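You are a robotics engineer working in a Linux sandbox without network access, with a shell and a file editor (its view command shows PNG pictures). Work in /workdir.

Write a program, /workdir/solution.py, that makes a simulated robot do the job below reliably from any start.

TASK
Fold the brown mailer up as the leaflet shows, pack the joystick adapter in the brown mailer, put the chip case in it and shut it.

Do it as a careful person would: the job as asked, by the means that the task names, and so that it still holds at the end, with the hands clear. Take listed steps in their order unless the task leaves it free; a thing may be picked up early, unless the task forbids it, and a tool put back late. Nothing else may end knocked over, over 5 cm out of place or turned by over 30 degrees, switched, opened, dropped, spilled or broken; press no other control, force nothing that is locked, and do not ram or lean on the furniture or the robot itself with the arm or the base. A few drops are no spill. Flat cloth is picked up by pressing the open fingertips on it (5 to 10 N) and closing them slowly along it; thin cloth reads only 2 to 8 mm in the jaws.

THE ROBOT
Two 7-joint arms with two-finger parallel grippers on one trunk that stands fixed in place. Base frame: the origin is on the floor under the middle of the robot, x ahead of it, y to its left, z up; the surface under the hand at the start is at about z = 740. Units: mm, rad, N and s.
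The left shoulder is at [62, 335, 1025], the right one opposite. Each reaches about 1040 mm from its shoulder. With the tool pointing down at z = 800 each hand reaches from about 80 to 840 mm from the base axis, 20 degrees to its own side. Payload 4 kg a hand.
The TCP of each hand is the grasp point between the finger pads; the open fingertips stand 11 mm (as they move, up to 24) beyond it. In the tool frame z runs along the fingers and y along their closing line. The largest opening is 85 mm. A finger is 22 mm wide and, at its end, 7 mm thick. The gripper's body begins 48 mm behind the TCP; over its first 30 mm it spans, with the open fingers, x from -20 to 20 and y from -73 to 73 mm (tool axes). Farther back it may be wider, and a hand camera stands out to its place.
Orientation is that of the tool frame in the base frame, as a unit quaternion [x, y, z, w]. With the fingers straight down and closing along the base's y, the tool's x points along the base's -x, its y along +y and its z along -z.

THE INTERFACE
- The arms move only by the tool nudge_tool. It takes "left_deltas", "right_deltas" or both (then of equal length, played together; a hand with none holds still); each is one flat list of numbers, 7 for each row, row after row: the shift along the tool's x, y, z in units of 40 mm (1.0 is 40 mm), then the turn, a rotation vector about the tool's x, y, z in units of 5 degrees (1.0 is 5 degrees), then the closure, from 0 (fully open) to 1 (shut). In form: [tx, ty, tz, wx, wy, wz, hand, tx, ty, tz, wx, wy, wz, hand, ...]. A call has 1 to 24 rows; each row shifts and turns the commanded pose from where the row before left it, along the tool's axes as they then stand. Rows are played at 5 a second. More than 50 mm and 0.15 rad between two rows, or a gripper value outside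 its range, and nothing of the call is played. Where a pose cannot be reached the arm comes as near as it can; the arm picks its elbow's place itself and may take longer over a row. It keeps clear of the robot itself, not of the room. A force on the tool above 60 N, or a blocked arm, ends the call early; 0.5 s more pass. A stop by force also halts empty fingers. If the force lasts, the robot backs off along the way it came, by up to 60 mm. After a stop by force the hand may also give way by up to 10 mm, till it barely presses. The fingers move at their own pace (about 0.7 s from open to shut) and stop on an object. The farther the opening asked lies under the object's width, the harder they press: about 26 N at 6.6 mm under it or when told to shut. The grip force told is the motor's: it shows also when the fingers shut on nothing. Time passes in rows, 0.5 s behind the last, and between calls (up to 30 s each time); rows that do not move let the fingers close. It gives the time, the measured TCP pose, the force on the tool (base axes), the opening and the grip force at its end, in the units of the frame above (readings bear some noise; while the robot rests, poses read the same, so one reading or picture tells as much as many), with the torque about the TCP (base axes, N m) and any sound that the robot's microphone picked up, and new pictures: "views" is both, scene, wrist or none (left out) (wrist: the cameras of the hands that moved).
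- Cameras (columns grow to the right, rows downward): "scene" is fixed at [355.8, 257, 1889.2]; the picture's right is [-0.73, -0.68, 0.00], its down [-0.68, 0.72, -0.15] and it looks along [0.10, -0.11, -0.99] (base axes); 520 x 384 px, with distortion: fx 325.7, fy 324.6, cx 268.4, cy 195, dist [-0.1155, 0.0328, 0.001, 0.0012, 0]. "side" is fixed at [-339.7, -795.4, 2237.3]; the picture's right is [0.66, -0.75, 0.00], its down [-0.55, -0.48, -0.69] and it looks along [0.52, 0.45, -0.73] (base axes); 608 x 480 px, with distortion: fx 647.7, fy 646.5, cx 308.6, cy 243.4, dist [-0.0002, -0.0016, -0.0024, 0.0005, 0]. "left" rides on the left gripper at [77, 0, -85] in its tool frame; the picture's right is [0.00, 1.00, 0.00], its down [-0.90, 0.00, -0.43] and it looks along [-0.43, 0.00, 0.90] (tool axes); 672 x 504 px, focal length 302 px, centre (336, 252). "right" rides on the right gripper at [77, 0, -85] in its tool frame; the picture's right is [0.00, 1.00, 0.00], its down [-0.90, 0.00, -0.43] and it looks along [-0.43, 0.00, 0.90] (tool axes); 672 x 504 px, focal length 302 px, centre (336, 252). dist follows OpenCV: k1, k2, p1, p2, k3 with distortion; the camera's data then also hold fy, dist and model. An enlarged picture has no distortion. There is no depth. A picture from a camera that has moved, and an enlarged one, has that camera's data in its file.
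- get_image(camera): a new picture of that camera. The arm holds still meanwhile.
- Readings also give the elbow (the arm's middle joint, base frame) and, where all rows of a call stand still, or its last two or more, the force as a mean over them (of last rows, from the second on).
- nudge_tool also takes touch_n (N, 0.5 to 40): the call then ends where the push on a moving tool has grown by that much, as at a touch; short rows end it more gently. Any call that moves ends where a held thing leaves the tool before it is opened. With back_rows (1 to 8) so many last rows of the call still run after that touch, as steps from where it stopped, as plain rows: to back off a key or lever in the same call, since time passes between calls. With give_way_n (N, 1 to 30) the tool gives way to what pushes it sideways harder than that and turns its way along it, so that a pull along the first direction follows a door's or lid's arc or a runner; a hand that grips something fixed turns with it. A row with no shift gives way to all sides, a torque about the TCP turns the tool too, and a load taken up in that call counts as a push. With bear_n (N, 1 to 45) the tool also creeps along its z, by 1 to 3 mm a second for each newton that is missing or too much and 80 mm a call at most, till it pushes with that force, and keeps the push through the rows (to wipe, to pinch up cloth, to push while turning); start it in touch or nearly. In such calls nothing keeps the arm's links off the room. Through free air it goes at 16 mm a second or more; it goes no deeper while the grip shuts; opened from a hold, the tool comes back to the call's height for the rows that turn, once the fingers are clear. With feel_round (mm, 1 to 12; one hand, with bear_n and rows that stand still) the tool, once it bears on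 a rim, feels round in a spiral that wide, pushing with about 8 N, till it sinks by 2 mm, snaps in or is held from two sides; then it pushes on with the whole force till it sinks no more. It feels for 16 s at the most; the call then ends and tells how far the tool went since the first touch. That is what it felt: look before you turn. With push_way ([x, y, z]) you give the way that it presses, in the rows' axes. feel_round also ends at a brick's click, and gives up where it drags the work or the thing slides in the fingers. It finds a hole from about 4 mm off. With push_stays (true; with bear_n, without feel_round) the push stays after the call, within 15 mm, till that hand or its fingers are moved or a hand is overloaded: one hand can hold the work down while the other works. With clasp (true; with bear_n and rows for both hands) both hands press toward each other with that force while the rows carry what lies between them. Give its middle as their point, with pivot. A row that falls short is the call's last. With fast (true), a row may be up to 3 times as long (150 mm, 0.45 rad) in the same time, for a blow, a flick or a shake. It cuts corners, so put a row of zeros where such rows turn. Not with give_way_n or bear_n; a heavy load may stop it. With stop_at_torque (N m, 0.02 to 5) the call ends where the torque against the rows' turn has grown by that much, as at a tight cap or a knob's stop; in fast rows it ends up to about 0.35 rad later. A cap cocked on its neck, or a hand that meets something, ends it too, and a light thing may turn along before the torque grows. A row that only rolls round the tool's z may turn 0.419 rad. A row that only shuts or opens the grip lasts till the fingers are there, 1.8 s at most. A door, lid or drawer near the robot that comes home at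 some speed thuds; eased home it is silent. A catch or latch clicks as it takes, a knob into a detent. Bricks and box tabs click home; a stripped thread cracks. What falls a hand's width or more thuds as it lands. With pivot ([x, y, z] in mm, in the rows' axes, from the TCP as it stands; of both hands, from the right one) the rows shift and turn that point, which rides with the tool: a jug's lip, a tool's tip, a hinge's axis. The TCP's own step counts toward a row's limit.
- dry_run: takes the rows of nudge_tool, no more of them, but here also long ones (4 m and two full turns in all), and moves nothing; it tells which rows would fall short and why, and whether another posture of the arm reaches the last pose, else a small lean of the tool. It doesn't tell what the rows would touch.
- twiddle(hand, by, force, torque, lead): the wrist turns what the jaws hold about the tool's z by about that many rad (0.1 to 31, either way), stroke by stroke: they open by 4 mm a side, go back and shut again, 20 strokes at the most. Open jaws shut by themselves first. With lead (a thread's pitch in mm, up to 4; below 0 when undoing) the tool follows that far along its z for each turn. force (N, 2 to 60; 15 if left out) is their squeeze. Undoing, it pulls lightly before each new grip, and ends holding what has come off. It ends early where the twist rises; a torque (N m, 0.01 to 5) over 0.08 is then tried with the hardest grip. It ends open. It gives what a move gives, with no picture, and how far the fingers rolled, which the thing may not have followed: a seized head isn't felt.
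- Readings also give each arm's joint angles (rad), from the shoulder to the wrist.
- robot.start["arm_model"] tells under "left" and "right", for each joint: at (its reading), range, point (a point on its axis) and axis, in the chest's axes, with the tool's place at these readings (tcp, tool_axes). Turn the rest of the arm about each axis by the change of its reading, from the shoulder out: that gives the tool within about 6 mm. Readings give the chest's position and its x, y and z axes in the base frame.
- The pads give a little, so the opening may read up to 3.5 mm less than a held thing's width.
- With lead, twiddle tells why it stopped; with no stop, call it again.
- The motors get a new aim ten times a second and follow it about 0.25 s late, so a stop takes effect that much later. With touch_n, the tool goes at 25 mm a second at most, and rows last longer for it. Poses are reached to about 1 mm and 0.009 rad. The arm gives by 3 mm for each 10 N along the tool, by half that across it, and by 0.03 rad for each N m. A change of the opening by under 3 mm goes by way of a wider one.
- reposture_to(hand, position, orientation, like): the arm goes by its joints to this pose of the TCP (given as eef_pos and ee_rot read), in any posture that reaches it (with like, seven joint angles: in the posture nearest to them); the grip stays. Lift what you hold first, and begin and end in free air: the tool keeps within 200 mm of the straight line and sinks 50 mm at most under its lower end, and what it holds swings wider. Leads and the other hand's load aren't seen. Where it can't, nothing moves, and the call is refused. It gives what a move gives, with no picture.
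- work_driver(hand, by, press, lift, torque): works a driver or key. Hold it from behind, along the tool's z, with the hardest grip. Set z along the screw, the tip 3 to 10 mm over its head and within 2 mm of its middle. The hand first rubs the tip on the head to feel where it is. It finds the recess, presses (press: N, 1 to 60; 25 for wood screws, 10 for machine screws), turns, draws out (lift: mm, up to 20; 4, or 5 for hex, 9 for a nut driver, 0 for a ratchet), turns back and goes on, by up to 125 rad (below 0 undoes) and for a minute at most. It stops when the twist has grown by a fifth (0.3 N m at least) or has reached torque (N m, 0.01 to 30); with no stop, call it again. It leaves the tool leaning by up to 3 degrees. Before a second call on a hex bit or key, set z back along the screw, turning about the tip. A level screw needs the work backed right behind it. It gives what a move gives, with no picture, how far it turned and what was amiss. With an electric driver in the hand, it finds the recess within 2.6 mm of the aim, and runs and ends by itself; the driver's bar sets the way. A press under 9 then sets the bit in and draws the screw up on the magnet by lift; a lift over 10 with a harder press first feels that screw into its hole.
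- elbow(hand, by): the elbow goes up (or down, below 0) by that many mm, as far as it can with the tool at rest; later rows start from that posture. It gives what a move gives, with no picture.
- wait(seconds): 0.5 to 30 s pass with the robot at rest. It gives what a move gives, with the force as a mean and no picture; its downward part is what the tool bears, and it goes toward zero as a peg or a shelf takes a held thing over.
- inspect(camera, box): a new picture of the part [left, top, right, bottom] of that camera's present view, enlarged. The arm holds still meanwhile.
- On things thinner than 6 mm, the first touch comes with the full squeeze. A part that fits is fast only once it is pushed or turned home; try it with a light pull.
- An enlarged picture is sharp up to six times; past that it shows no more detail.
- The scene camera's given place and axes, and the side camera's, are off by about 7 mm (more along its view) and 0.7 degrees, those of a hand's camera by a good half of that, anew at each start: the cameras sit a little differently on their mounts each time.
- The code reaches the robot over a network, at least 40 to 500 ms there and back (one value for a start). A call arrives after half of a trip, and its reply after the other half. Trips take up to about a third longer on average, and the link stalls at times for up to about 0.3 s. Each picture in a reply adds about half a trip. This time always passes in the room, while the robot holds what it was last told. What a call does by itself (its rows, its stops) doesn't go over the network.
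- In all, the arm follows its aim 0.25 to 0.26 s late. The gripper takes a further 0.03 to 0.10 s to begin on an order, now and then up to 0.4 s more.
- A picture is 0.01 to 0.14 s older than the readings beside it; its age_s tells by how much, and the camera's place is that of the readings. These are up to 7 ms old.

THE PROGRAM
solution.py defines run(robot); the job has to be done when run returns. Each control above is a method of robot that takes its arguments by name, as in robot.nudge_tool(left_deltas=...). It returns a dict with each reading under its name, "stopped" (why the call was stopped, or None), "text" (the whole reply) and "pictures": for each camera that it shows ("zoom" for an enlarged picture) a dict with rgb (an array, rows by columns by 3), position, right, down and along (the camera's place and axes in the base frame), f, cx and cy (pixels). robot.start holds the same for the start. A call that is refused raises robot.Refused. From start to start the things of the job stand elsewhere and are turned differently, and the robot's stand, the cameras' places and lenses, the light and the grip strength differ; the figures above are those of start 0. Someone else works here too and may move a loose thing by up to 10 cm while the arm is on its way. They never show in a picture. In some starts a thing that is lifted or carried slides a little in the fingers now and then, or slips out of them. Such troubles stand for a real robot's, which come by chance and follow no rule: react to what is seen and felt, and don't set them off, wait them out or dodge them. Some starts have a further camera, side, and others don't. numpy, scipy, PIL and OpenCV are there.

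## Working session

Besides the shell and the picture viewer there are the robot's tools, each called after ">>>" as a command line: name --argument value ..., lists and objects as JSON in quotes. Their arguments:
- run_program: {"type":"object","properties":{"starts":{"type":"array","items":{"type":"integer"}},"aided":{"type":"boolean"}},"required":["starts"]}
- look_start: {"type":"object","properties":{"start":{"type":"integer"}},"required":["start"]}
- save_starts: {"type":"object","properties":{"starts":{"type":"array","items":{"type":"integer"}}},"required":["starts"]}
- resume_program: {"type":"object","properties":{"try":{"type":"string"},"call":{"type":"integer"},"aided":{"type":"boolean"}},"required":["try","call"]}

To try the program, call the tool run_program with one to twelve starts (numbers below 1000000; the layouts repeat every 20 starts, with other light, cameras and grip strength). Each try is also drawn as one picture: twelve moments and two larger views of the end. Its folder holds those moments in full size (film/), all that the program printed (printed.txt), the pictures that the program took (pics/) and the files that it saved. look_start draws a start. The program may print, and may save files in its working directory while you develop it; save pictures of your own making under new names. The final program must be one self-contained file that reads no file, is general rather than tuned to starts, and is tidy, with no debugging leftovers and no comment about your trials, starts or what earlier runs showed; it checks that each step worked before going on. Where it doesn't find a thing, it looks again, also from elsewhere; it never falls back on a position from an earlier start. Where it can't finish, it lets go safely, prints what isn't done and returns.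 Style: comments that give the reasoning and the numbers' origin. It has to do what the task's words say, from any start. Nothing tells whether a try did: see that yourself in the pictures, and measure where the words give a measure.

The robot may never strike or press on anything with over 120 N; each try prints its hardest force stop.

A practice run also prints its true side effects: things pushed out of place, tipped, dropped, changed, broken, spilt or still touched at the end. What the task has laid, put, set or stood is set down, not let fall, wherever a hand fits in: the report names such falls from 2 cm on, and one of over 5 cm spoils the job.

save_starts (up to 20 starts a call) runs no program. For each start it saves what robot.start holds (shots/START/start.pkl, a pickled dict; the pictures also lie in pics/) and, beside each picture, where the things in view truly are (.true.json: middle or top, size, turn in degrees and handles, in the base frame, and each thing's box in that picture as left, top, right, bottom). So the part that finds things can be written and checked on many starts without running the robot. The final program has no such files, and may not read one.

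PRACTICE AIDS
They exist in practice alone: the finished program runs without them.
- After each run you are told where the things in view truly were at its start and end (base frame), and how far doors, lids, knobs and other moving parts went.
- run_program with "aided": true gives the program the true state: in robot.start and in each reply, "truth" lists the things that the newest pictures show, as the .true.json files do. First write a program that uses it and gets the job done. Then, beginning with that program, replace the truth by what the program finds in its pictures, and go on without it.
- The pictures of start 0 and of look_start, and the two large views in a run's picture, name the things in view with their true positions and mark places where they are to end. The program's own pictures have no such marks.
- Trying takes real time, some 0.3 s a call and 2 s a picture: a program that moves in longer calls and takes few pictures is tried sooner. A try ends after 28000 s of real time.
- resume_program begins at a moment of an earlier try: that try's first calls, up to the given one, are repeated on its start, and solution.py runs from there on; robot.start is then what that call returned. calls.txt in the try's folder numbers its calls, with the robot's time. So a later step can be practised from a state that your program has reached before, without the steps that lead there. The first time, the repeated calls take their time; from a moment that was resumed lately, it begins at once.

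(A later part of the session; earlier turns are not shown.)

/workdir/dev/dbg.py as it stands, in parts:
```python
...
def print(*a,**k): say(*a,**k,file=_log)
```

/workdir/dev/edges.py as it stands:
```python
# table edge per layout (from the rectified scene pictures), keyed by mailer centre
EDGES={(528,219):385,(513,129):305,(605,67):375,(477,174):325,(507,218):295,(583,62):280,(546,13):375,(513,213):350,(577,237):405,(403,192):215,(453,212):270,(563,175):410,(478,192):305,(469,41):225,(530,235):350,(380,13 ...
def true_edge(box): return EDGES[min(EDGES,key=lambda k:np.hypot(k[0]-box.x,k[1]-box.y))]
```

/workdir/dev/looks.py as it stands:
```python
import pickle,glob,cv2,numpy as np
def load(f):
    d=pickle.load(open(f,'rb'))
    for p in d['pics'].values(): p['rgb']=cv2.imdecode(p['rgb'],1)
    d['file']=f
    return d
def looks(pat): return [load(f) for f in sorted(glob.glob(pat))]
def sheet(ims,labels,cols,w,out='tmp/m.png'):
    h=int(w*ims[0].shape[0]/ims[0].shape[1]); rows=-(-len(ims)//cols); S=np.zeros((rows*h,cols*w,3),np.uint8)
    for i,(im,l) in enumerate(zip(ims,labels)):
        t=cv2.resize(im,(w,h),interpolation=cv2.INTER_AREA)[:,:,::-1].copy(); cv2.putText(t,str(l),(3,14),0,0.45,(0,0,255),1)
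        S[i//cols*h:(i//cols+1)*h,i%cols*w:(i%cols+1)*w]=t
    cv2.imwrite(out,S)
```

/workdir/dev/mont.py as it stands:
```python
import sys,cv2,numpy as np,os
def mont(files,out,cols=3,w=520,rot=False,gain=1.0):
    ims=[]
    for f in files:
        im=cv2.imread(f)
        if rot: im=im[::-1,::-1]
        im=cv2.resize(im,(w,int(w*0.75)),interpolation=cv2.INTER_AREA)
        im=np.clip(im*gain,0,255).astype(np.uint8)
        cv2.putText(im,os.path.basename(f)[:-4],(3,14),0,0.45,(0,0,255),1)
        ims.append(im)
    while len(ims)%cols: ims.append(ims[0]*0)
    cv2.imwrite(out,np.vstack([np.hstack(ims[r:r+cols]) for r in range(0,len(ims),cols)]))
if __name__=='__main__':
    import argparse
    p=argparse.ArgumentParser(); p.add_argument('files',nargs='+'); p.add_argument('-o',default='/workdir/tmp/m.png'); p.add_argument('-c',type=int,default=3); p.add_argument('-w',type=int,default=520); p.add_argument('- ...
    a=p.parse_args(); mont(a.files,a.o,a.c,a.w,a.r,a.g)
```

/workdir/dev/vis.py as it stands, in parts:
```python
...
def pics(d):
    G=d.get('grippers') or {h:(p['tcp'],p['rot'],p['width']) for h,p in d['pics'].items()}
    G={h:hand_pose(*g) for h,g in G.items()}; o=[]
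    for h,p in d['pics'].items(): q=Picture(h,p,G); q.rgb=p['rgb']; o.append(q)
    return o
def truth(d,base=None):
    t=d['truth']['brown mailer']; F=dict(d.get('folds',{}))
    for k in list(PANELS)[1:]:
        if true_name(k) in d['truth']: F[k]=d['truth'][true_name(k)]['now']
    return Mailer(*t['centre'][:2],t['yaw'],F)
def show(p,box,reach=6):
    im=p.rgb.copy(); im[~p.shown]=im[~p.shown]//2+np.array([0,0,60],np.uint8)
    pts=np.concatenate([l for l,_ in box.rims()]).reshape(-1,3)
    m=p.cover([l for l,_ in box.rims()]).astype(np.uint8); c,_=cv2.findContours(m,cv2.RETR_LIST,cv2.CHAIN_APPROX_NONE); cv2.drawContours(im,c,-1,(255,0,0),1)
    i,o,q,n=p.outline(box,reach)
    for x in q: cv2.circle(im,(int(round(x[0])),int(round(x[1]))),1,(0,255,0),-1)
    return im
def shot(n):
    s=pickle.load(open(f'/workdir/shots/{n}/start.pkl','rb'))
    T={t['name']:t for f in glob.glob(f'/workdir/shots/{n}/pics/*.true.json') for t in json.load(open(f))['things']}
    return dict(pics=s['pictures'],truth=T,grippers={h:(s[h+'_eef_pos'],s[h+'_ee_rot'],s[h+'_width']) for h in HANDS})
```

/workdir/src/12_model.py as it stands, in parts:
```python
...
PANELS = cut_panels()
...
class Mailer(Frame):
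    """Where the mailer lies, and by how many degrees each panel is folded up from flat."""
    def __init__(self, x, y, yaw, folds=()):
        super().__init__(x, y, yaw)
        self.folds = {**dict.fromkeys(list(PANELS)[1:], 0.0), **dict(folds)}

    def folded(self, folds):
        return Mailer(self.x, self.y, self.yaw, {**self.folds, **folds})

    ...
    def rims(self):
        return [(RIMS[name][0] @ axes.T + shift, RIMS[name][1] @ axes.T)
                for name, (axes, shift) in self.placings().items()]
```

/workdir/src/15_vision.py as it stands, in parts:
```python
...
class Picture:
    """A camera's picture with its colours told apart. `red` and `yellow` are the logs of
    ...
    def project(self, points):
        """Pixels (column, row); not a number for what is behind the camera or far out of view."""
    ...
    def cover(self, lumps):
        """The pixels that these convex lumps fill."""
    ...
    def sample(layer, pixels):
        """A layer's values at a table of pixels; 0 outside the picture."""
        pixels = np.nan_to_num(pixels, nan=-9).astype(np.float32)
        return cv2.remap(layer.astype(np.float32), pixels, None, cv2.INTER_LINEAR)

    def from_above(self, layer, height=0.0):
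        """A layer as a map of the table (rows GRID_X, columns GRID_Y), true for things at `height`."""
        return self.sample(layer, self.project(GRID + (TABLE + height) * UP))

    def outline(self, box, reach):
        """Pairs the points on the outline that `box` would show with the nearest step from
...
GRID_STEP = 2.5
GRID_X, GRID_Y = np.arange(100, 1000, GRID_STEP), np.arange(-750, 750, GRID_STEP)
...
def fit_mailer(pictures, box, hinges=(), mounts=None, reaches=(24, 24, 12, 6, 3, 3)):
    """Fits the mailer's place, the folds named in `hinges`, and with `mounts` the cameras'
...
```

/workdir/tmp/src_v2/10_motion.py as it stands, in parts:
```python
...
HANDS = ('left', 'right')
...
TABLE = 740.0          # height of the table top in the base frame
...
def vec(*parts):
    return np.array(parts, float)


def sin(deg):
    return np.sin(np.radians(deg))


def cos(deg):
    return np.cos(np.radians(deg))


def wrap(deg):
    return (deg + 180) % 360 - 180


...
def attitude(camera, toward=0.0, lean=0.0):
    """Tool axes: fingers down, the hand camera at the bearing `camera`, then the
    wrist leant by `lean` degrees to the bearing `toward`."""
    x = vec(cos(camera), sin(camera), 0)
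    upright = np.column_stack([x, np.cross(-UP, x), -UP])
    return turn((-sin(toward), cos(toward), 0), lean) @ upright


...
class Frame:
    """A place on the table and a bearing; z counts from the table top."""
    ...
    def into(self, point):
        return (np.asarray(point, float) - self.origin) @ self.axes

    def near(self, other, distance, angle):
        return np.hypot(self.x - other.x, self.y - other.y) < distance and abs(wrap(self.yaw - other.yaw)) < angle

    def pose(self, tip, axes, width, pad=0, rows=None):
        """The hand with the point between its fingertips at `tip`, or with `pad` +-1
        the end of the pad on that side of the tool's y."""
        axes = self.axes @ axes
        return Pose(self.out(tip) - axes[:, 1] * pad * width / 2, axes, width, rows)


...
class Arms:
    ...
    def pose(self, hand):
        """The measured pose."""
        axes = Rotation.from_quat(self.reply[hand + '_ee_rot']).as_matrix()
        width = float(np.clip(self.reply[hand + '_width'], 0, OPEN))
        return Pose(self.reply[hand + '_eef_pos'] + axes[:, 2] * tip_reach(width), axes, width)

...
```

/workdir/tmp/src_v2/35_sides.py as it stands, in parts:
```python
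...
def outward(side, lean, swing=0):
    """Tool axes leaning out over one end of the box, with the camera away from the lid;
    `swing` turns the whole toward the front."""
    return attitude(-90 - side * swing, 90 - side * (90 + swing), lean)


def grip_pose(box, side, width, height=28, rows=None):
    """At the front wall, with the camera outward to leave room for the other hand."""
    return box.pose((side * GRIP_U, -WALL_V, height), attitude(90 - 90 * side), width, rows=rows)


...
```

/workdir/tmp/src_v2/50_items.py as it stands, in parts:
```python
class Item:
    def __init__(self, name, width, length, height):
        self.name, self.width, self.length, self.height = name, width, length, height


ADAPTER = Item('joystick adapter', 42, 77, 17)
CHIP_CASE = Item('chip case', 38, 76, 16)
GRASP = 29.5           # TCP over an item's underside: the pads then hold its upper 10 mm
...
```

View /workdir/tmp/m.png

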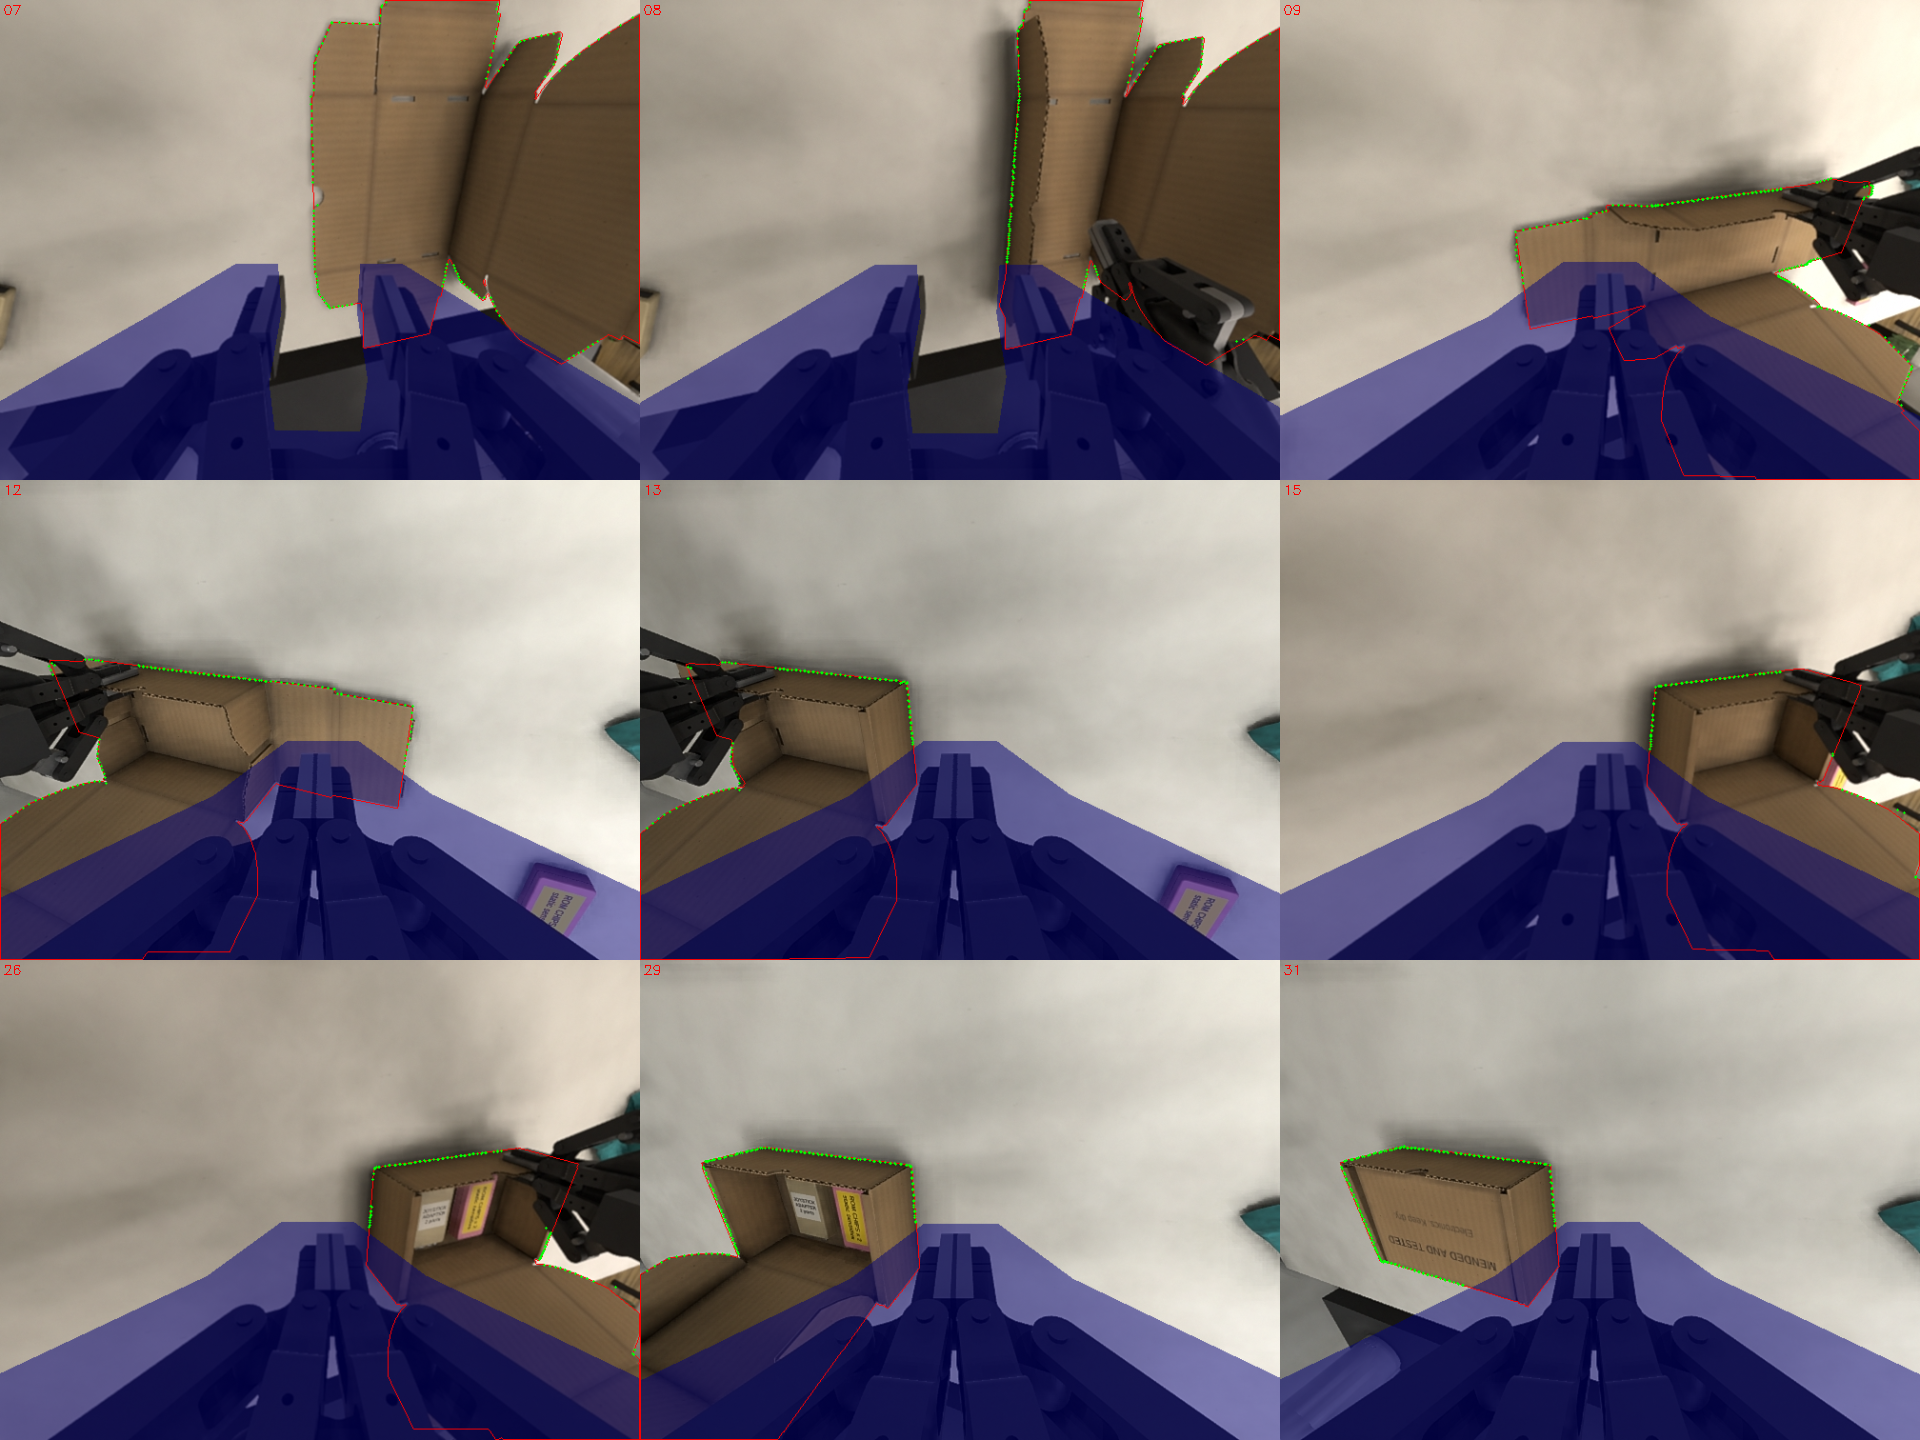

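```bash
cd /workdir && cat >> dev/vis.py <<'E'
def fake(pose,others={},hand='left'):
    A=pose.axes; d=dict(position=pose.tcp+A@vec(77,0,-85),right=A@vec(0,1,0),down=A@vec(-.903,0,-.4295),along=A@vec(-.4295,0,.903),f=302.3,cx=336,cy=252,rgb=np.full((504,672,3),170,np.uint8))
    p=Picture(hand,d,{hand:pose,**others}); p.rgb=d['rgb']; return p
def paint(p,box):
    rgb=np.full((504,672,3),(200,196,185),np.uint8); R=box.rims()
    for l,_ in sorted(R,key=lambda r:-np.linalg.norm(r[0].mean((0,1))-p.position)):
        m=p.cover([l]); rgb[m]=(170,140,103); c,_=cv2.findContours(m.astype('u1'),cv2.RETR_LIST,cv2.CHAIN_APPROX_NONE); cv2.drawContours(rgb,c,-1,(150,123,90),1)
    return rgb
def info(pose,box,others,H):
    p=fake(pose,others); rgb=paint(p,box); A=pose.axes
    p=Picture('left',dict(position=p.position,right=p.axes[0],down=p.axes[1],along=p.axes[2],f=302.3,cx=336,cy=252,rgb=rgb),{'left':pose,**others}); p.rgb=rgb
    i,o,q,n=p.outline(box,3)
    f=lambda b:(p.project(np.concatenate([l for l,_ in b.rims()]).reshape(-1,3)[i])*o).sum(1)
    J=[f(Mailer(box.x+1,box.y,box.yaw,box.folds)),f(Mailer(box.x,box.y+1,box.yaw,box.folds)),f(Mailer(box.x,box.y,box.yaw+1,box.folds))]+[f(box.folded({k:box.folds[k]+1})) for k in H]
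    J=(np.array(J)-f(box)).T; C=np.linalg.inv(J.T@J/4+np.diag(1/np.r_[30,30,10,[10]*len(H)]**2.))
    return p,np.sqrt(np.diag(C))
E
cat > tmp/t4.py <<'E'
exec(open('/workdir/dev/vis.py').read())
S1={'back':82,'front':90,'lid':-12,'tuck':8,**{('ear',s,e):-20 for s in(1,-1) for e in(1,-1)}}
S2={**S1,'back':88,**{('ear',s,e):90 for s in(1,-1) for e in(1,-1)},**{(k,s):a for s in(1,-1) for k,a in(('outer',90),('top',81),('inner',99))}}
S3={**S2,'tuck':57,('wing',1):90,('wing',-1):90}
C=[((190,-70,130),outward(1,20)),((190,10,240),outward(1,20)),((170,40,270),outward(1,20)),((230,-10,220),outward(1,35)),((170,0,220),attitude(0,0,15)),((190,-30,240),attitude(-45,0,20))]
ims=[];lab=[]
for S in(S1,S2,S3):
    b=Mailer(0,0,0,S); oth={'right':grip_pose(b,-1,3)} if S is not S3 else {}
    for tip,A in C:
        H=['back','lid','tuck','front',('wing',1),('wing',-1),('ear',1,1),('ear',1,-1)]
        p,s=info(b.pose(tip,A,85),b,oth,H); print(tip,s); ims.append(show(p,b)); lab.append(tip)
sheet(ims,lab,6,330)
E
python3 tmp/t4.py
```

```text
(190, -70, 130) [ 0.3  0.2  0.1  1.2  5.5 10.   5.3  5.9  6.7  1.6  1.5]
(190, 10, 240) [0.3 0.3 0.1 0.8 1.3 1.9 0.7 1.6 1.1 1.4 0.8]
(170, 40, 270) [0.3 0.4 0.1 0.8 1.2 1.4 0.4 1.5 1.1 1.3 0.7]
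(230, -10, 220) [0.3 0.3 0.1 0.9 1.4 2.1 0.9 1.4 1.2 1.5 0.9]
(170, 0, 220) [ 0.3  0.4  0.1  0.6  1.  10.   0.5  1.2  1.2  1.   0.8]
(190, -30, 240) [0.3 0.3 0.1 0.9 1.4 1.9 1.  1.4 1.3 1.3 1.1]
(190, -70, 130) [ 0.3  0.3  0.3  1.9  5.9 10.   9.8  6.3  6.9 10.  10. ]
(190, 10, 240) [ 0.3  0.3  0.2  0.8  1.2  1.5  1.2  1.5  1.3  9.9 10. ]
(170, 40, 270) [ 0.3  0.5  0.2  0.8  1.3  1.1  0.5  1.4  1.3  9.9 10. ]
(230, -10, 220) [0.3 0.3 0.2 0.8 1.2 1.8 8.9 1.3 1.4 9.8 9.9]
(170, 0, 220) [ 0.3  0.5  0.3  0.8  1.1  7.8  0.6  1.2  1.4  9.5 10. ]
(190, -30, 240) [0.3 0.3 0.2 0.9 1.4 1.4 4.  1.3 1.5 9.9 9.9]
(190, -70, 130) [ 0.3  0.2  0.2  1.   2.9 10.   0.9  9.9  3.5 10.  10. ]
(190, 10, 240) [ 0.2  0.2  0.1  0.7  1.2  0.8  0.5  9.5  1.3  9.9 10. ]
(170, 40, 270) [ 0.2  0.4  0.2  0.8  1.2  0.8  0.5  9.6  1.3  9.9 10. ]
(230, -10, 220) [0.3 0.3 0.2 0.7 1.1 0.8 0.8 9.5 2.  9.8 9.9]
(170, 0, 220) [ 0.3  0.4  0.2  0.6  0.9  0.9  0.5  9.2  2.6  9.4 10. ]
(190, -30, 240) [0.3 0.3 0.2 0.7 1.1 0.8 0.8 9.5 2.9 9.9 9.9]
```

View /workdir/tmp/m.png

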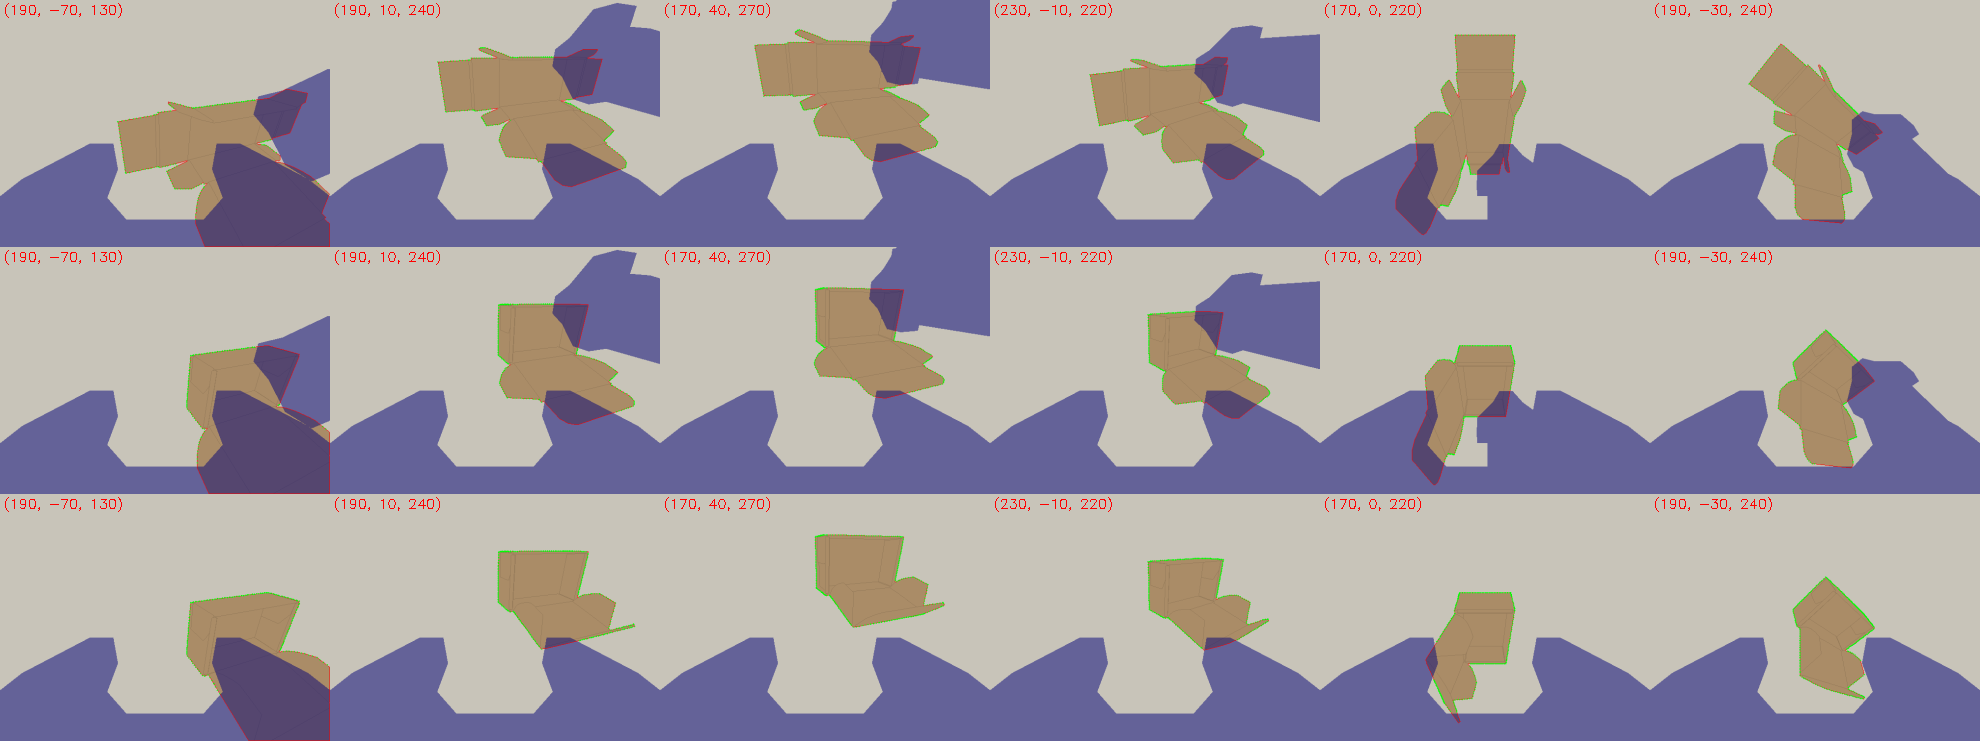

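```bash
cd /workdir && for n in 9 5 13 0 11; do echo == $n; grep -E "crease_back|set_crease|kink" runs/046_start$n/log.txt | cut -c1-120 | head -16 | grep -v "F\[ *-\?0\.[0-9]* *-\?0\.[0-9]* *-\?0\.[0-9]* *\]"; done; ls runs/046_start11/film; python3 dev/mont.py runs/046_start11/film/0[6-9]*.png -c 4 -w 480
```

```text
== 9
#27 kink_flap 64s r [  0.3 267.7   2.4] d[0.3 1.6 1.5] e0 F[-0.4  0.9  7.1] w40.9 ey-272   
#28 kink_flap 68s r [ -0.2 260.8   2.4] d[-0.2 -5.4  1.4] e1 F[1.  8.8 9.3] w42.6 ey-261   
#29 kink_flap 71s r [  0.  253.9  29.6] d[0.5 5.  1.8] e0 F[0.6 9.6 1.3] w42.2 ey-261   
#39 crease_back 99s r [ 0.7 20.9 29.8] d[0.7 3.4 5.9] e0 F[ 2.4  7.5 12.3] w0.4 ey-244   
#40 set_crease 101s r [ 0.6 16.8 24. ] d[0.6 3.5 7.9] e0 F[ 3.6 12.1 19.9] w0.4 ey-242   
#41 set_crease 114s l [  1.1 -33.9   7.9]  F[ 4.6 -3.8 26.6] w0.1 ey124   
#41 set_crease 114s r [ 0.2 16.1 22.6]  F[ 2.3  8.8 17.1] w0.4 ey-239   
#50 kink_flap 136s l [ -12.8 -100.2    2.9] d[-0.8  0.5  2. ] e0 F[ 0.6 -0.3  6.3] w40.6 ey121   
#51 kink_flap 140s l [-13.6 -96.1   2.4] d[-1.6  4.5  1.5] e1 F[  1.3 -10.1   9. ] w42.8 ey112   
#52 kink_flap 143s l [-13.6 -88.8  31.4] d[ 0.2 -5.9  0.7] e0 F[ -0.8 -10.3   1. ] w42.2 ey126   
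#56 set_crease 153s l [-13.7 -10.1  28.5] d[-1.7 -7.1  1.1] e1 F[  0.5 -10.9   4.7] w30.4 ey345   
#57 set_crease 155s l [-13.9 -10.2  32.9] d[-1.9 -5.3  1.7] e1 F[-1.4 -6.2  3.2] w28.9 ey346   
== 5
#27 kink_flap 62s r [ -0.1 267.6   2.5] d[-0.1  1.4  1.6] e0 F[1.2 2.6 7.9] w40.5 ey-270   
#28 kink_flap 65s r [ -0.7 261.2   2.5] d[-0.7 -4.9  1.6] e1 F[2.5 9.7 8.2] w41.5 ey-257   
#29 kink_flap 68s r [ -0.5 254.7  28.8] d[1.  5.6 0.3] e0 F[0.  9.9 1.4] w41.4 ey-258   
#39 crease_back 96s r [ 0.7 21.3 28.5] d[0.7 3.8 4.5] e1 F[ 2.3  8.2 11.6] w0.2 ey-225   
#40 set_crease 98s r [ 0.4 18.  23.4] d[0.4 4.1 6.1] e1 F[ 5.2 11.9 17.9] w0.2 ey-220   
#41 set_crease 110s l [ -1.  -35.2   7.8]  F[ 2.9 -3.7 24.7] w0.2 ey61   
#41 set_crease 110s r [-0.  17.1 22.6]  F[ 4.3  9.4 15.4] w0.2 ey-218   
#42 crease_back 113s r [-0.7 93.1 46.6] d[-0.7  0.4  0.1] e1 F[-1.   0.4  0.1] w0.2 ey-263   
#51 kink_flap 134s l [ -11.9 -100.8    2.8] d[ 0.1 -0.1  1.9] e0 F[ 2.3 -1.1  3. ] w40.2 ey106   
#52 kink_flap 138s l [-13.1 -96.2   2.4] d[-1.1  4.5  1.5] e1 F[ 2.  -9.5  7.1] w41.4 ey95   
#53 kink_flap 141s l [-13.3 -87.8  32.8] d[ 0.3 -4.5  1.1] e1 F[ -0.8 -10.2   0.9] w41.2 ey108   
#57 set_crease 151s l [-12.1 -12.   30.1] d[-0.1 -7.6  0.2] e1 F[  2.1 -14.1   7.5] w28.0 ey283   
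#58 set_crease 164s l [-12.5 -11.   30.1]  F[  1.1 -12.9   6.9] w28.0 ey283   
== 13
#48 kink_flap 96s r [ -0.4 266.6   2.8] d[-0.4  0.5  1.8] e0 F[1.2 1.2 5.4] w40.1 ey-169   
#49 kink_flap 99s r [ -0.9 261.3   2.4] d[-0.9 -4.8  1.4] e1 F[1.6 9.5 5.7] w42.0 ey-166   
#50 kink_flap 102s r [ -0.7 253.6  30.7] d[0.6 4.4 1.3] e1 F[ 0.3 10.3  1.5] w41.8 ey-173   
#60 crease_back 127s r [-1.9 21.5 28. ] d[-1.9  4.   4. ] e0 F[ 1.8  8.3 11.7] w0.0 ey-124   
#61 set_crease 128s r [-2.2 18.5 23.6] d[-2.2  4.4  5.9] e0 F[ 2.1 10.2 16.3] w0.0 ey-121   
#62 set_crease 140s l [ -1.  -34.3   7.8]  F[ 3.4 -4.5 24. ] w0.0 ey155   
#62 set_crease 140s r [-2.  17.8 22.6]  F[ 1.1  7.3 13.7] w0.0 ey-120   
#63 crease_back 142s r [ 0.5 92.6 46.2] d[ 0.5 -0.1 -0.3] e0 F[ 1.1  0.1 -0.4] w0.0 ey-164   
#72 kink_flap 162s l [ -12.5 -101.     2.8] d[-0.5 -0.3  1.9] e0 F[1.6 0.2 4. ] w39.9 ey106   
#73 kink_flap 166s l [-12.8 -95.6   2.5] d[-0.8  5.1  1.6] e1 F[ 1.2 -9.3  7. ] w42.1 ey98   
#74 kink_flap 168s l [-13.1 -87.9  32.2] d[ 0.1 -5.2  0.5] e0 F[ -0.3 -10.4   1. ] w41.6 ey107   
#78 set_crease 177s l [-12.9 -10.9  31.2] d[-0.9 -7.3  2.5] e1 F[  2.3 -13.6   6.5] w28.8 ey310   
#79 set_crease 190s l [-13.5  -9.   31.2]  F[  1.  -10.5   5.4] w28.3 ey309   
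== 0
#38 kink_flap 94s r [  1.2 267.4   2.8] d[1.2 1.3 1.9] e0 F[0.  0.1 1.3] w39.7 ey-163   
#39 kink_flap 98s r [  0.5 260.9   2.4] d[ 0.5 -5.2  1.5] e1 F[ 4.  11.9  5.3] w42.2 ey-160   
#40 kink_flap 101s r [  0.5 253.4  30.5] d[1.4 5.6 0.9] e0 F[ 1.8 10.3  1.7] w42.2 ey-160   
#51 crease_back 133s r [-0.4 23.  31.6] d[-0.4  5.6  7.7] e0 F[ 2.3  7.5 10.2] w0.0 ey-112   
#52 set_crease 135s r [-0.6 17.8 24.3] d[-0.6  6.1 11.2] e0 F[ 7.4 13.8 20.7] w0.0 ey-108   
#53 set_crease 148s l [ -3.7 -36.    7.7]  F[ 4.7 -5.1 26.9] w0.0 ey198   
#53 set_crease 148s r [-1.1 16.9 22.6]  F[ 4.7  9.9 16.3] w0.0 ey-103   
#63 kink_flap 174s l [ -11.4 -101.2    3. ] d[ 0.6 -0.6  2. ] e0 F[-0.8  0.3  2.1] w40.1 ey101   
#64 kink_flap 177s l [-11.5 -95.6   2.7] d[0.5 5.  1.8] e1 F[  4.6 -12.    9.4] w42.9 ey93   
#65 kink_flap 180s l [-12.1 -88.4  30.3] d[ 1.  -6.7 -0.5] e0 F[  0.5 -10.7   0.6] w42.1 ey101   
#69 set_crease 191s l [-12.5  -9.5  29.4] d[-0.5 -6.9  2.7] e1 F[  1.9 -10.4   4.1] w30.2 ey218   
#70 set_crease 193s l [-12.4  -9.   33.1] d[-0.4 -4.8  3.2] e1 F[-0.3 -6.5  3.5] w28.9 ey220   
== 11
#37 kink_flap 81s r [ -0.3 268.4   2.5] d[-0.3  2.3  1.6] e0 F[3.1 1.3 6.3] w40.9 ey-242   
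#38 kink_flap 84s r [ -1.5 261.7   2.6] d[-1.5 -4.4  1.6] e1 F[1.8 9.1 7.4] w41.8 ey-232   
#39 kink_flap 87s r [ -1.2 254.6  29.2] d[0.8 4.8 0.4] e0 F[-1.1 10.2  0.9] w41.8 ey-234   
#40 kink_flap 88s r [ -1.1 271.8  29.5] d[-1.1 -6.3 -1.5] e1 F[-1.1 -0.6 -0.1] w40.4 ey-248   
#50 crease_back 115s r [ 1.4 25.2 29.3] d[1.4 7.8 5.3] e0 F[ 6.7 11.6 10.5] w0.0 ey-182   
#51 set_crease 117s r [ 0.1 20.3 23.6] d[0.1 7.9 9.3] e0 F[ 9.4 14.6 18.1] w0.0 ey-175   
#52 set_crease 129s l [ -5.  -34.6   7.7]  F[ 3.8 -4.8 23.8] w0.0 ey141   
#52 set_crease 129s r [-0.5 19.2 21.9]  F[ 6.2 11.2 14.2] w0.0 ey-176   
#61 kink_flap 149s l [ -9.1 -99.1   2.7] d[2.9 1.5 1.7] e0 F[1.3 0.3 6.3] w40.0 ey127   
#62 kink_flap 152s l [-10.1 -96.5   2.4] d[1.9 4.1 1.5] e1 F[ 2.7 -9.7  7.3] w41.6 ey120   
00_0s.png
01_13s.png
02_28s.png
03_44s.png
04_58s.png
05_73s.png
06_94s.png
07_105s.png
08_129s.png
09_145s.png
10_165s.png
11_185s.png
```

View /workdir/tmp/m.png

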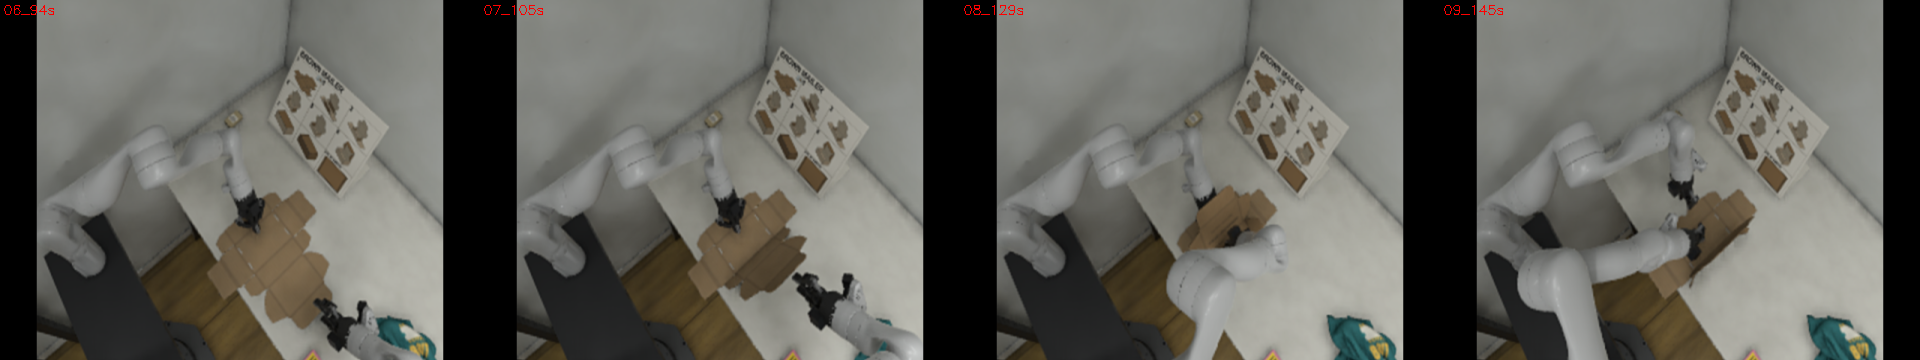

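```bash
cd /workdir
cat >> src/15_vision.py <<'E'


def search_mailer(pictures, box, span, turning):
    """The places within `span` mm and `turning` degrees of `box` at which its panels cover
    the most card and the least background, best first."""
    rims = [lump[:, 1] for lump, _ in box.rims()]
    points = box.into(np.vstack([0.85 * lump[::5] + 0.15 * lump.mean(0) for lump in rims]))
    evidence = [cv2.blur(picture.card - picture.plain.astype(np.float32), (5, 5)) for picture in pictures]

    def scores(places):
        c, s = cos(places[:, 2:]), sin(places[:, 2:])
        spots = np.stack([places[:, :1] + c * points[:, 0] - s * points[:, 1],
                          places[:, 1:2] + s * points[:, 0] + c * points[:, 1], TABLE + points[:, 2] + 0 * c], -1)
        return sum(picture.sample(layer, picture.project(spots)).sum(1) for picture, layer in zip(pictures, evidence))

    def lattice(*ranges):
        return np.stack(np.meshgrid(*ranges), -1).reshape(-1, 3)

    shifts, step = np.arange(-span, span + 1, 25), vec(25, 25, 12)
    places = vec(box.x, box.y, box.yaw) + lattice(shifts, shifts, np.arange(-turning, turning + 1, 12))
    places = places[np.argsort(-np.concatenate([scores(part) for part in np.array_split(places, 20)]))[:12]]
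    for _ in range(3):
        step /= 2
        around = places[:, None] + step * lattice(*[(-1, 0, 1)] * 3)
        places = around[np.arange(len(places)), scores(around.reshape(-1, 3)).reshape(len(places), -1).argmax(1)]
    found = []
    for place in places[np.argsort(-scores(places))]:
        if not any(other.near(Frame(*place), 25, 10) for other in found):
            found.append(Mailer(*place, box.folds))
    return found[:3]


def find_edge(pictures):
    """The x of the table's near edge, which runs across the robot's front: table begins
    there, after floor or the dark stand. None if too little of it is in view."""
    votes = 0
    for picture in pictures:
        table = picture.from_above(picture.table) > 0.5
        other = picture.from_above(picture.shown & ~picture.table & ((picture.yellow > 0.2) | (picture.light < 0.45))) > 0.5
        begins = other[:-16] & other[6:-10] & table[10:-6] & table[16:]
        votes = votes + begins[:, abs(GRID_Y) < 500].sum(1) * (2 if picture.camera in HANDS else 1)
    votes = np.convolve(votes, (1, 2, 3, 2, 1), 'same') / 9 * GRID_STEP
    return GRID_X[votes.argmax() + 8] if votes.max() > 200 else None


def find_item(picture, item, edge):
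    """The item's place, with the bearing of its short side, and how far its patch of colour
    is off the right size; None if there is no such patch. A map made for half the item's
    height shows its top and its foot equally far off, so the middle is true."""
    patch = picture.from_above(picture.shown & item.colour(picture.red, picture.yellow), item.height / 2) > 0.5
    patch = (patch & (GRID_X > edge - 30)[:, None]).astype(np.uint8)
    count, labels, stats, _ = cv2.connectedComponentsWithStats(patch)
    patch &= stats[labels, cv2.CC_STAT_AREA] > 8
    # The label parts the colour; closing the gap makes one patch of it.
    closed = cv2.morphologyEx(patch, cv2.MORPH_CLOSE, cv2.getStructuringElement(cv2.MORPH_ELLIPSE, (19, 19)))
    best = None
    for contour in cv2.findContours(closed, cv2.RETR_EXTERNAL, cv2.CHAIN_APPROX_NONE)[0]:
        corners = cv2.boxPoints(cv2.minAreaRect(contour))[:, ::-1] * GRID_STEP + (GRID_X[0], GRID_Y[0])
        short, long = sorted((corners[1] - corners[0], corners[2] - corners[1]), key=np.linalg.norm)
        sizes = vec(np.linalg.norm(short), np.linalg.norm(long)) + GRID_STEP
        middle = vec(*corners.mean(0), TABLE)
        slant = (middle - picture.position)[:2] / (picture.position[2] - TABLE)
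        sides = item.height * abs(np.array([short, long]) @ slant) / sizes
        error = abs(sizes - sides - (item.width, item.length)).max()
        if best is None or error < best[1]:
            best = Frame(*middle[:2], np.degrees(np.arctan2(short[1], short[0]))), error, sizes - sides
    return best
E
python3 - <<'E'
s=open('/workdir/src/50_items.py').read()
s=s.replace('''    def __init__(self, name, width, length, height):
        self.name, self.width, self.length, self.height = name, width, length, height
''','''    def __init__(self, name, width, length, height, colour):
        self.name, self.width, self.length, self.height, self.colour = name, width, length, height, colour
''')
s=s.replace("42, 77, 17)","42, 77, 17,\n               lambda red, yellow: (abs(yellow - 0.19) < 0.06) & (abs(red - 0.69 * yellow + 0.065) < 0.038))")
s=s.replace("38, 76, 16)","38, 76, 16, lambda red, yellow: red - 0.69 * np.maximum(yellow, 0) > 0.13)")
open('/workdir/src/50_items.py','w').write(s)
E
cat > tmp/t5.py <<'E'
exec(open('/workdir/dev/vis.py').read()); exec(open('/workdir/dev/edges.py').read())
for n in range(20):
    d=shot(n); P=pics(d); T=truth(d); t0=time.time()
    C=search_mailer(P,Mailer(550,50,0),350,180); t1=time.time()-t0
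    M={}; b,g=fit_mailer(P,C[0],mounts=M); e=find_edge(P)
    print(n,len(C),vec(C[0].x-T.x,C[0].y-T.y,wrap(C[0].yaw-T.yaw)),vec(b.x-T.x,b.y-T.y,wrap(b.yaw-T.yaw)),f'g{g:.2f} t{t1:.1f} edge',e and e-true_edge(T),end='')
    for it in(ADAPTER,CHIP_CASE):
        t=d['truth'][it.name]; print(' |',end='')
        for p in P:
            r=find_item(p,it,true_edge(T))
            if r and r[1]<25: print(f" {p.camera[:2]}:{np.hypot(r[0].x-t['centre'][0],r[0].y-t['centre'][1]):.0f},{wrap(2*(r[0].yaw-t['yaw']))/2:.0f},e{r[1]:.0f}",end='')
    print()
E
python3 tmp/t5.py
```

```text
0 3 [-3.  -3.4 -1. ] [ 0.8 -2.  -0.1] g0.85 t3.7 edge -17.5 | le:3,1,e4 si:3,-4,e9 | sc:2,2,e8 ri:6,1,e2 si:16,-8,e13
1 3 [-3.6 -0.9  0. ] [ 2.  -3.6  0. ] g0.97 t3.7 edge 12.5 | sc:6,0,e4 ri:6,-1,e8 le:7,-0,e7 si:7,-1,e9 | sc:4,0,e8 ri:4,0,e3 si:4,-1,e4
2 3 [4.4 4.9 0.5] [ 1.5  1.  -0.1] g0.96 t3.4 edge -7.5 | ri:564,46,e22 le:1,1,e4 si:3,1,e15 | sc:2,-1,e7 ri:4,0,e4 si:4,-2,e5
3 3 [1.1 1.  0. ] [2.1 1.9 0.3] g0.94 t3.6 edge -7.5 | le:6,1,e1 | sc:19,29,e11 ri:3,-1,e4 si:2,-2,e3
4 3 [2.4 0.8 0.5] [ 3.8  1.4 -0.2] g0.96 t3.6 edge 20.0 | sc:4,1,e5 le:12,-18,e5 si:3,-1,e10 | ri:4,-1,e5 si:4,-1,e4
5 3 [-1.8  0.5  0. ] [-0.4  1.9 -0.5] g0.96 t3.6 edge -17.5 | le:0,-1,e5 si:2,1,e9 | sc:3,0,e5 si:4,1,e5
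6 3 [0.9 2.6 1. ] [1.7 3.1 0.2] g0.90 t4.7 edge -7.5 | le:3,-1,e8 si:3,3,e7 | sc:4,-0,e7 ri:6,1,e4 le:4,-2,e3 si:4,1,e5
7 3 [-0.5 -0.5 -0.5] [ 1.9  1.7 -0.6] g0.93 t3.5 edge 12.5 | sc:4,9,e1 le:6,-0,e4 si:3,1,e5 | sc:2,-2,e6 ri:7,-0,e3 si:7,-8,e7
8 3 [-2.   0.5 -0.5] [-0.5  2.1 -0.1] g0.97 t3.5 edge 10.0 | sc:7,1,e9 le:7,1,e3 si:8,1,e12 | sc:2,1,e8 si:3,-0,e4
9 3 [-3.  -1.4  0.5] [-2.9  1.2  0.7] g0.93 t3.7 edge -2.5 | sc:1,3,e4 ri:3,1,e5 le:2,-0,e5 | ri:0,1,e4 si:3,-1,e4
10 3 [-3.   3.6  0. ] [ 0.2 -0.3  0.1] g0.96 t3.7 edge -5.0 | sc:1,2,e5 ri:1,2,e6 le:1,-1,e6 si:1,1,e4 | ri:1,0,e4 si:1,0,e5
11 3 [-0.5 -6.2 -0.5] [ 0.1 -2.5 -0.5] g0.91 t3.7 edge 7.5 | sc:4,-1,e7 le:3,-1,e9 si:4,-4,e7 | sc:3,-1,e8 ri:10,-1,e2
12 3 [-3.   1.8 -0.5] [-1.4  2.4 -0.1] g0.97 t3.7 edge 7.5 | sc:5,1,e4 le:5,-0,e4 si:4,-2,e5 | sc:4,1,e6 le:1,1,e5 si:3,-0,e5
13 3 [-0.2  2.8  1.5] [-1.1  2.8  0.1] g0.95 t3.7 edge -10.0 | le:8,-1,e4 si:9,-1,e12 | sc:10,1,e13 ri:3,-0,e5 si:3,-0,e4
14 3 [1.2 2.5 0.5] [1.9 1.3 0.4] g0.96 t3.5 edge -32.5 | sc:6,1,e6 ri:15,10,e21 le:5,1,e5 si:5,-0,e8 | sc:4,-0,e6 ri:4,-1,e4 le:10,2,e21 si:3,0,e4
15 3 [-1.9 -1.6 -1. ] [ 0.3 -1.6 -0.6] g0.97 t3.6 edge -25.0 | sc:3,1,e3 le:4,0,e4 si:3,-1,e8 | sc:2,-1,e7 ri:3,-0,e3 si:3,-1,e5
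16 3 [ 0.1 -2.5 -0.5] [ 0.7 -1.  -0.1] g0.96 t3.6 edge 0.0 | sc:1,-0,e4 le:3,2,e4 | sc:2,-0,e6 ri:2,-0,e3 si:1,-0,e4
17 3 [-4.1 -1.1 -0.5] [ 2.2  0.6 -0.2] g0.96 t4.0 edge -2.5 | sc:7,-1,e9 le:7,-0,e3 si:8,0,e15 | ri:3,-1,e4 si:2,-0,e3
18 3 [-0.4  4.1 -0.5] [ 0.3  2.4 -0.2] g0.95 t3.7 edge -10.0 | sc:2,-0,e2 le:1,1,e3 si:2,0,e11 | ri:3,0,e4 si:2,0,e4
19 3 [ 1.5 -1.1  0. ] [ 2.8 -1.7 -0.3] g0.97 t3.5 edge 12.5 | sc:4,1,e14 le:3,-1,e2 si:4,1,e8 | ri:4,-0,e5 si:4,1,e5
```

```bash
cd /workdir && cat > tmp/t6.py <<'E'
exec(open('/workdir/dev/vis.py').read()); exec(open('/workdir/dev/edges.py').read())
ims=[];lab=[]
for n in range(20):
    d=shot(n); P=pics(d); T=truth(d); M={}; b,g=fit_mailer(P,T,mounts=M); e=find_edge(P)
    each=[find_edge([p]) for p in P]; print(n,e,[(p.camera[:2],x) for p,x in zip(P,each)])
    p=[p for p in P if p.camera=='scene'][0]; im=np.dstack([p.from_above(p.rgb[...,k]) for k in range(3)]); im=np.clip(im*190/np.percentile(im,90),0,255).astype('u1')
    for x,c in((e,(255,0,0)),(e+425,(0,0,255))): im[int((x-100)/2.5)]=c
    for y in(-365,-298,480): im[:,int((y+750)/2.5)]=(0,200,0)
    ims.append(im[::-1,::-1][:,50:-80]); lab.append(n)
sheet(ims,lab,5,400)
E
python3 tmp/t6.py
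```

```text
0 367.5 [('sc', np.float64(365.0)), ('ri', np.float64(375.0)), ('le', np.float64(367.5)), ('si', np.float64(355.0))]
1 317.5 [('sc', np.float64(317.5)), ('ri', np.float64(317.5)), ('le', None), ('si', np.float64(170.0))]
2 367.5 [('sc', np.float64(365.0)), ('ri', np.float64(367.5)), ('le', np.float64(367.5)), ('si', np.float64(360.0))]
3 317.5 [('sc', np.float64(317.5)), ('ri', np.float64(317.5)), ('le', np.float64(317.5)), ('si', np.float64(182.5))]
4 315.0 [('sc', np.float64(317.5)), ('ri', None), ('le', np.float64(312.5)), ('si', np.float64(315.0))]
5 262.5 [('sc', np.float64(262.5)), ('ri', None), ('le', None), ('si', np.float64(265.0))]
6 367.5 [('sc', np.float64(367.5)), ('ri', np.float64(370.0)), ('le', np.float64(365.0)), ('si', None)]
7 365.0 [('sc', np.float64(367.5)), ('ri', np.float64(360.0)), ('le', np.float64(367.5)), ('si', np.float64(362.5))]
8 415.0 [('sc', np.float64(412.5)), ('ri', np.float64(417.5)), ('le', np.float64(415.0)), ('si', np.float64(405.0))]
9 212.5 [('sc', np.float64(212.5)), ('ri', None), ('le', np.float64(215.0)), ('si', np.float64(215.0))]
10 265.0 [('sc', np.float64(265.0)), ('ri', np.float64(267.5)), ('le', np.float64(267.5)), ('si', np.float64(265.0))]
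11 417.5 [('sc', np.float64(415.0)), ('ri', np.float64(420.0)), ('le', np.float64(417.5)), ('si', np.float64(162.5))]
12 312.5 [('sc', np.float64(312.5)), ('ri', None), ('le', np.float64(312.5)), ('si', None)]
13 215.0 [('sc', np.float64(215.0)), ('ri', None), ('le', None), ('si', None)]
14 317.5 [('sc', np.float64(317.5)), ('ri', np.float64(317.5)), ('le', np.float64(320.0)), ('si', np.float64(190.0))]
15 215.0 [('sc', np.float64(215.0)), ('ri', None), ('le', None), ('si', np.float64(215.0))]
16 315.0 [('sc', np.float64(315.0)), ('ri', None), ('le', None), ('si', np.float64(315.0))]
17 317.5 [('sc', np.float64(315.0)), ('ri', np.float64(317.5)), ('le', None), ('si', np.float64(175.0))]
18 315.0 [('sc', np.float64(315.0)), ('ri', None), ('le', None), ('si', np.float64(172.5))]
19 267.5 [('sc', np.float64(267.5)), ('ri', None), ('le', None), ('si', np.float64(250.0))]
```

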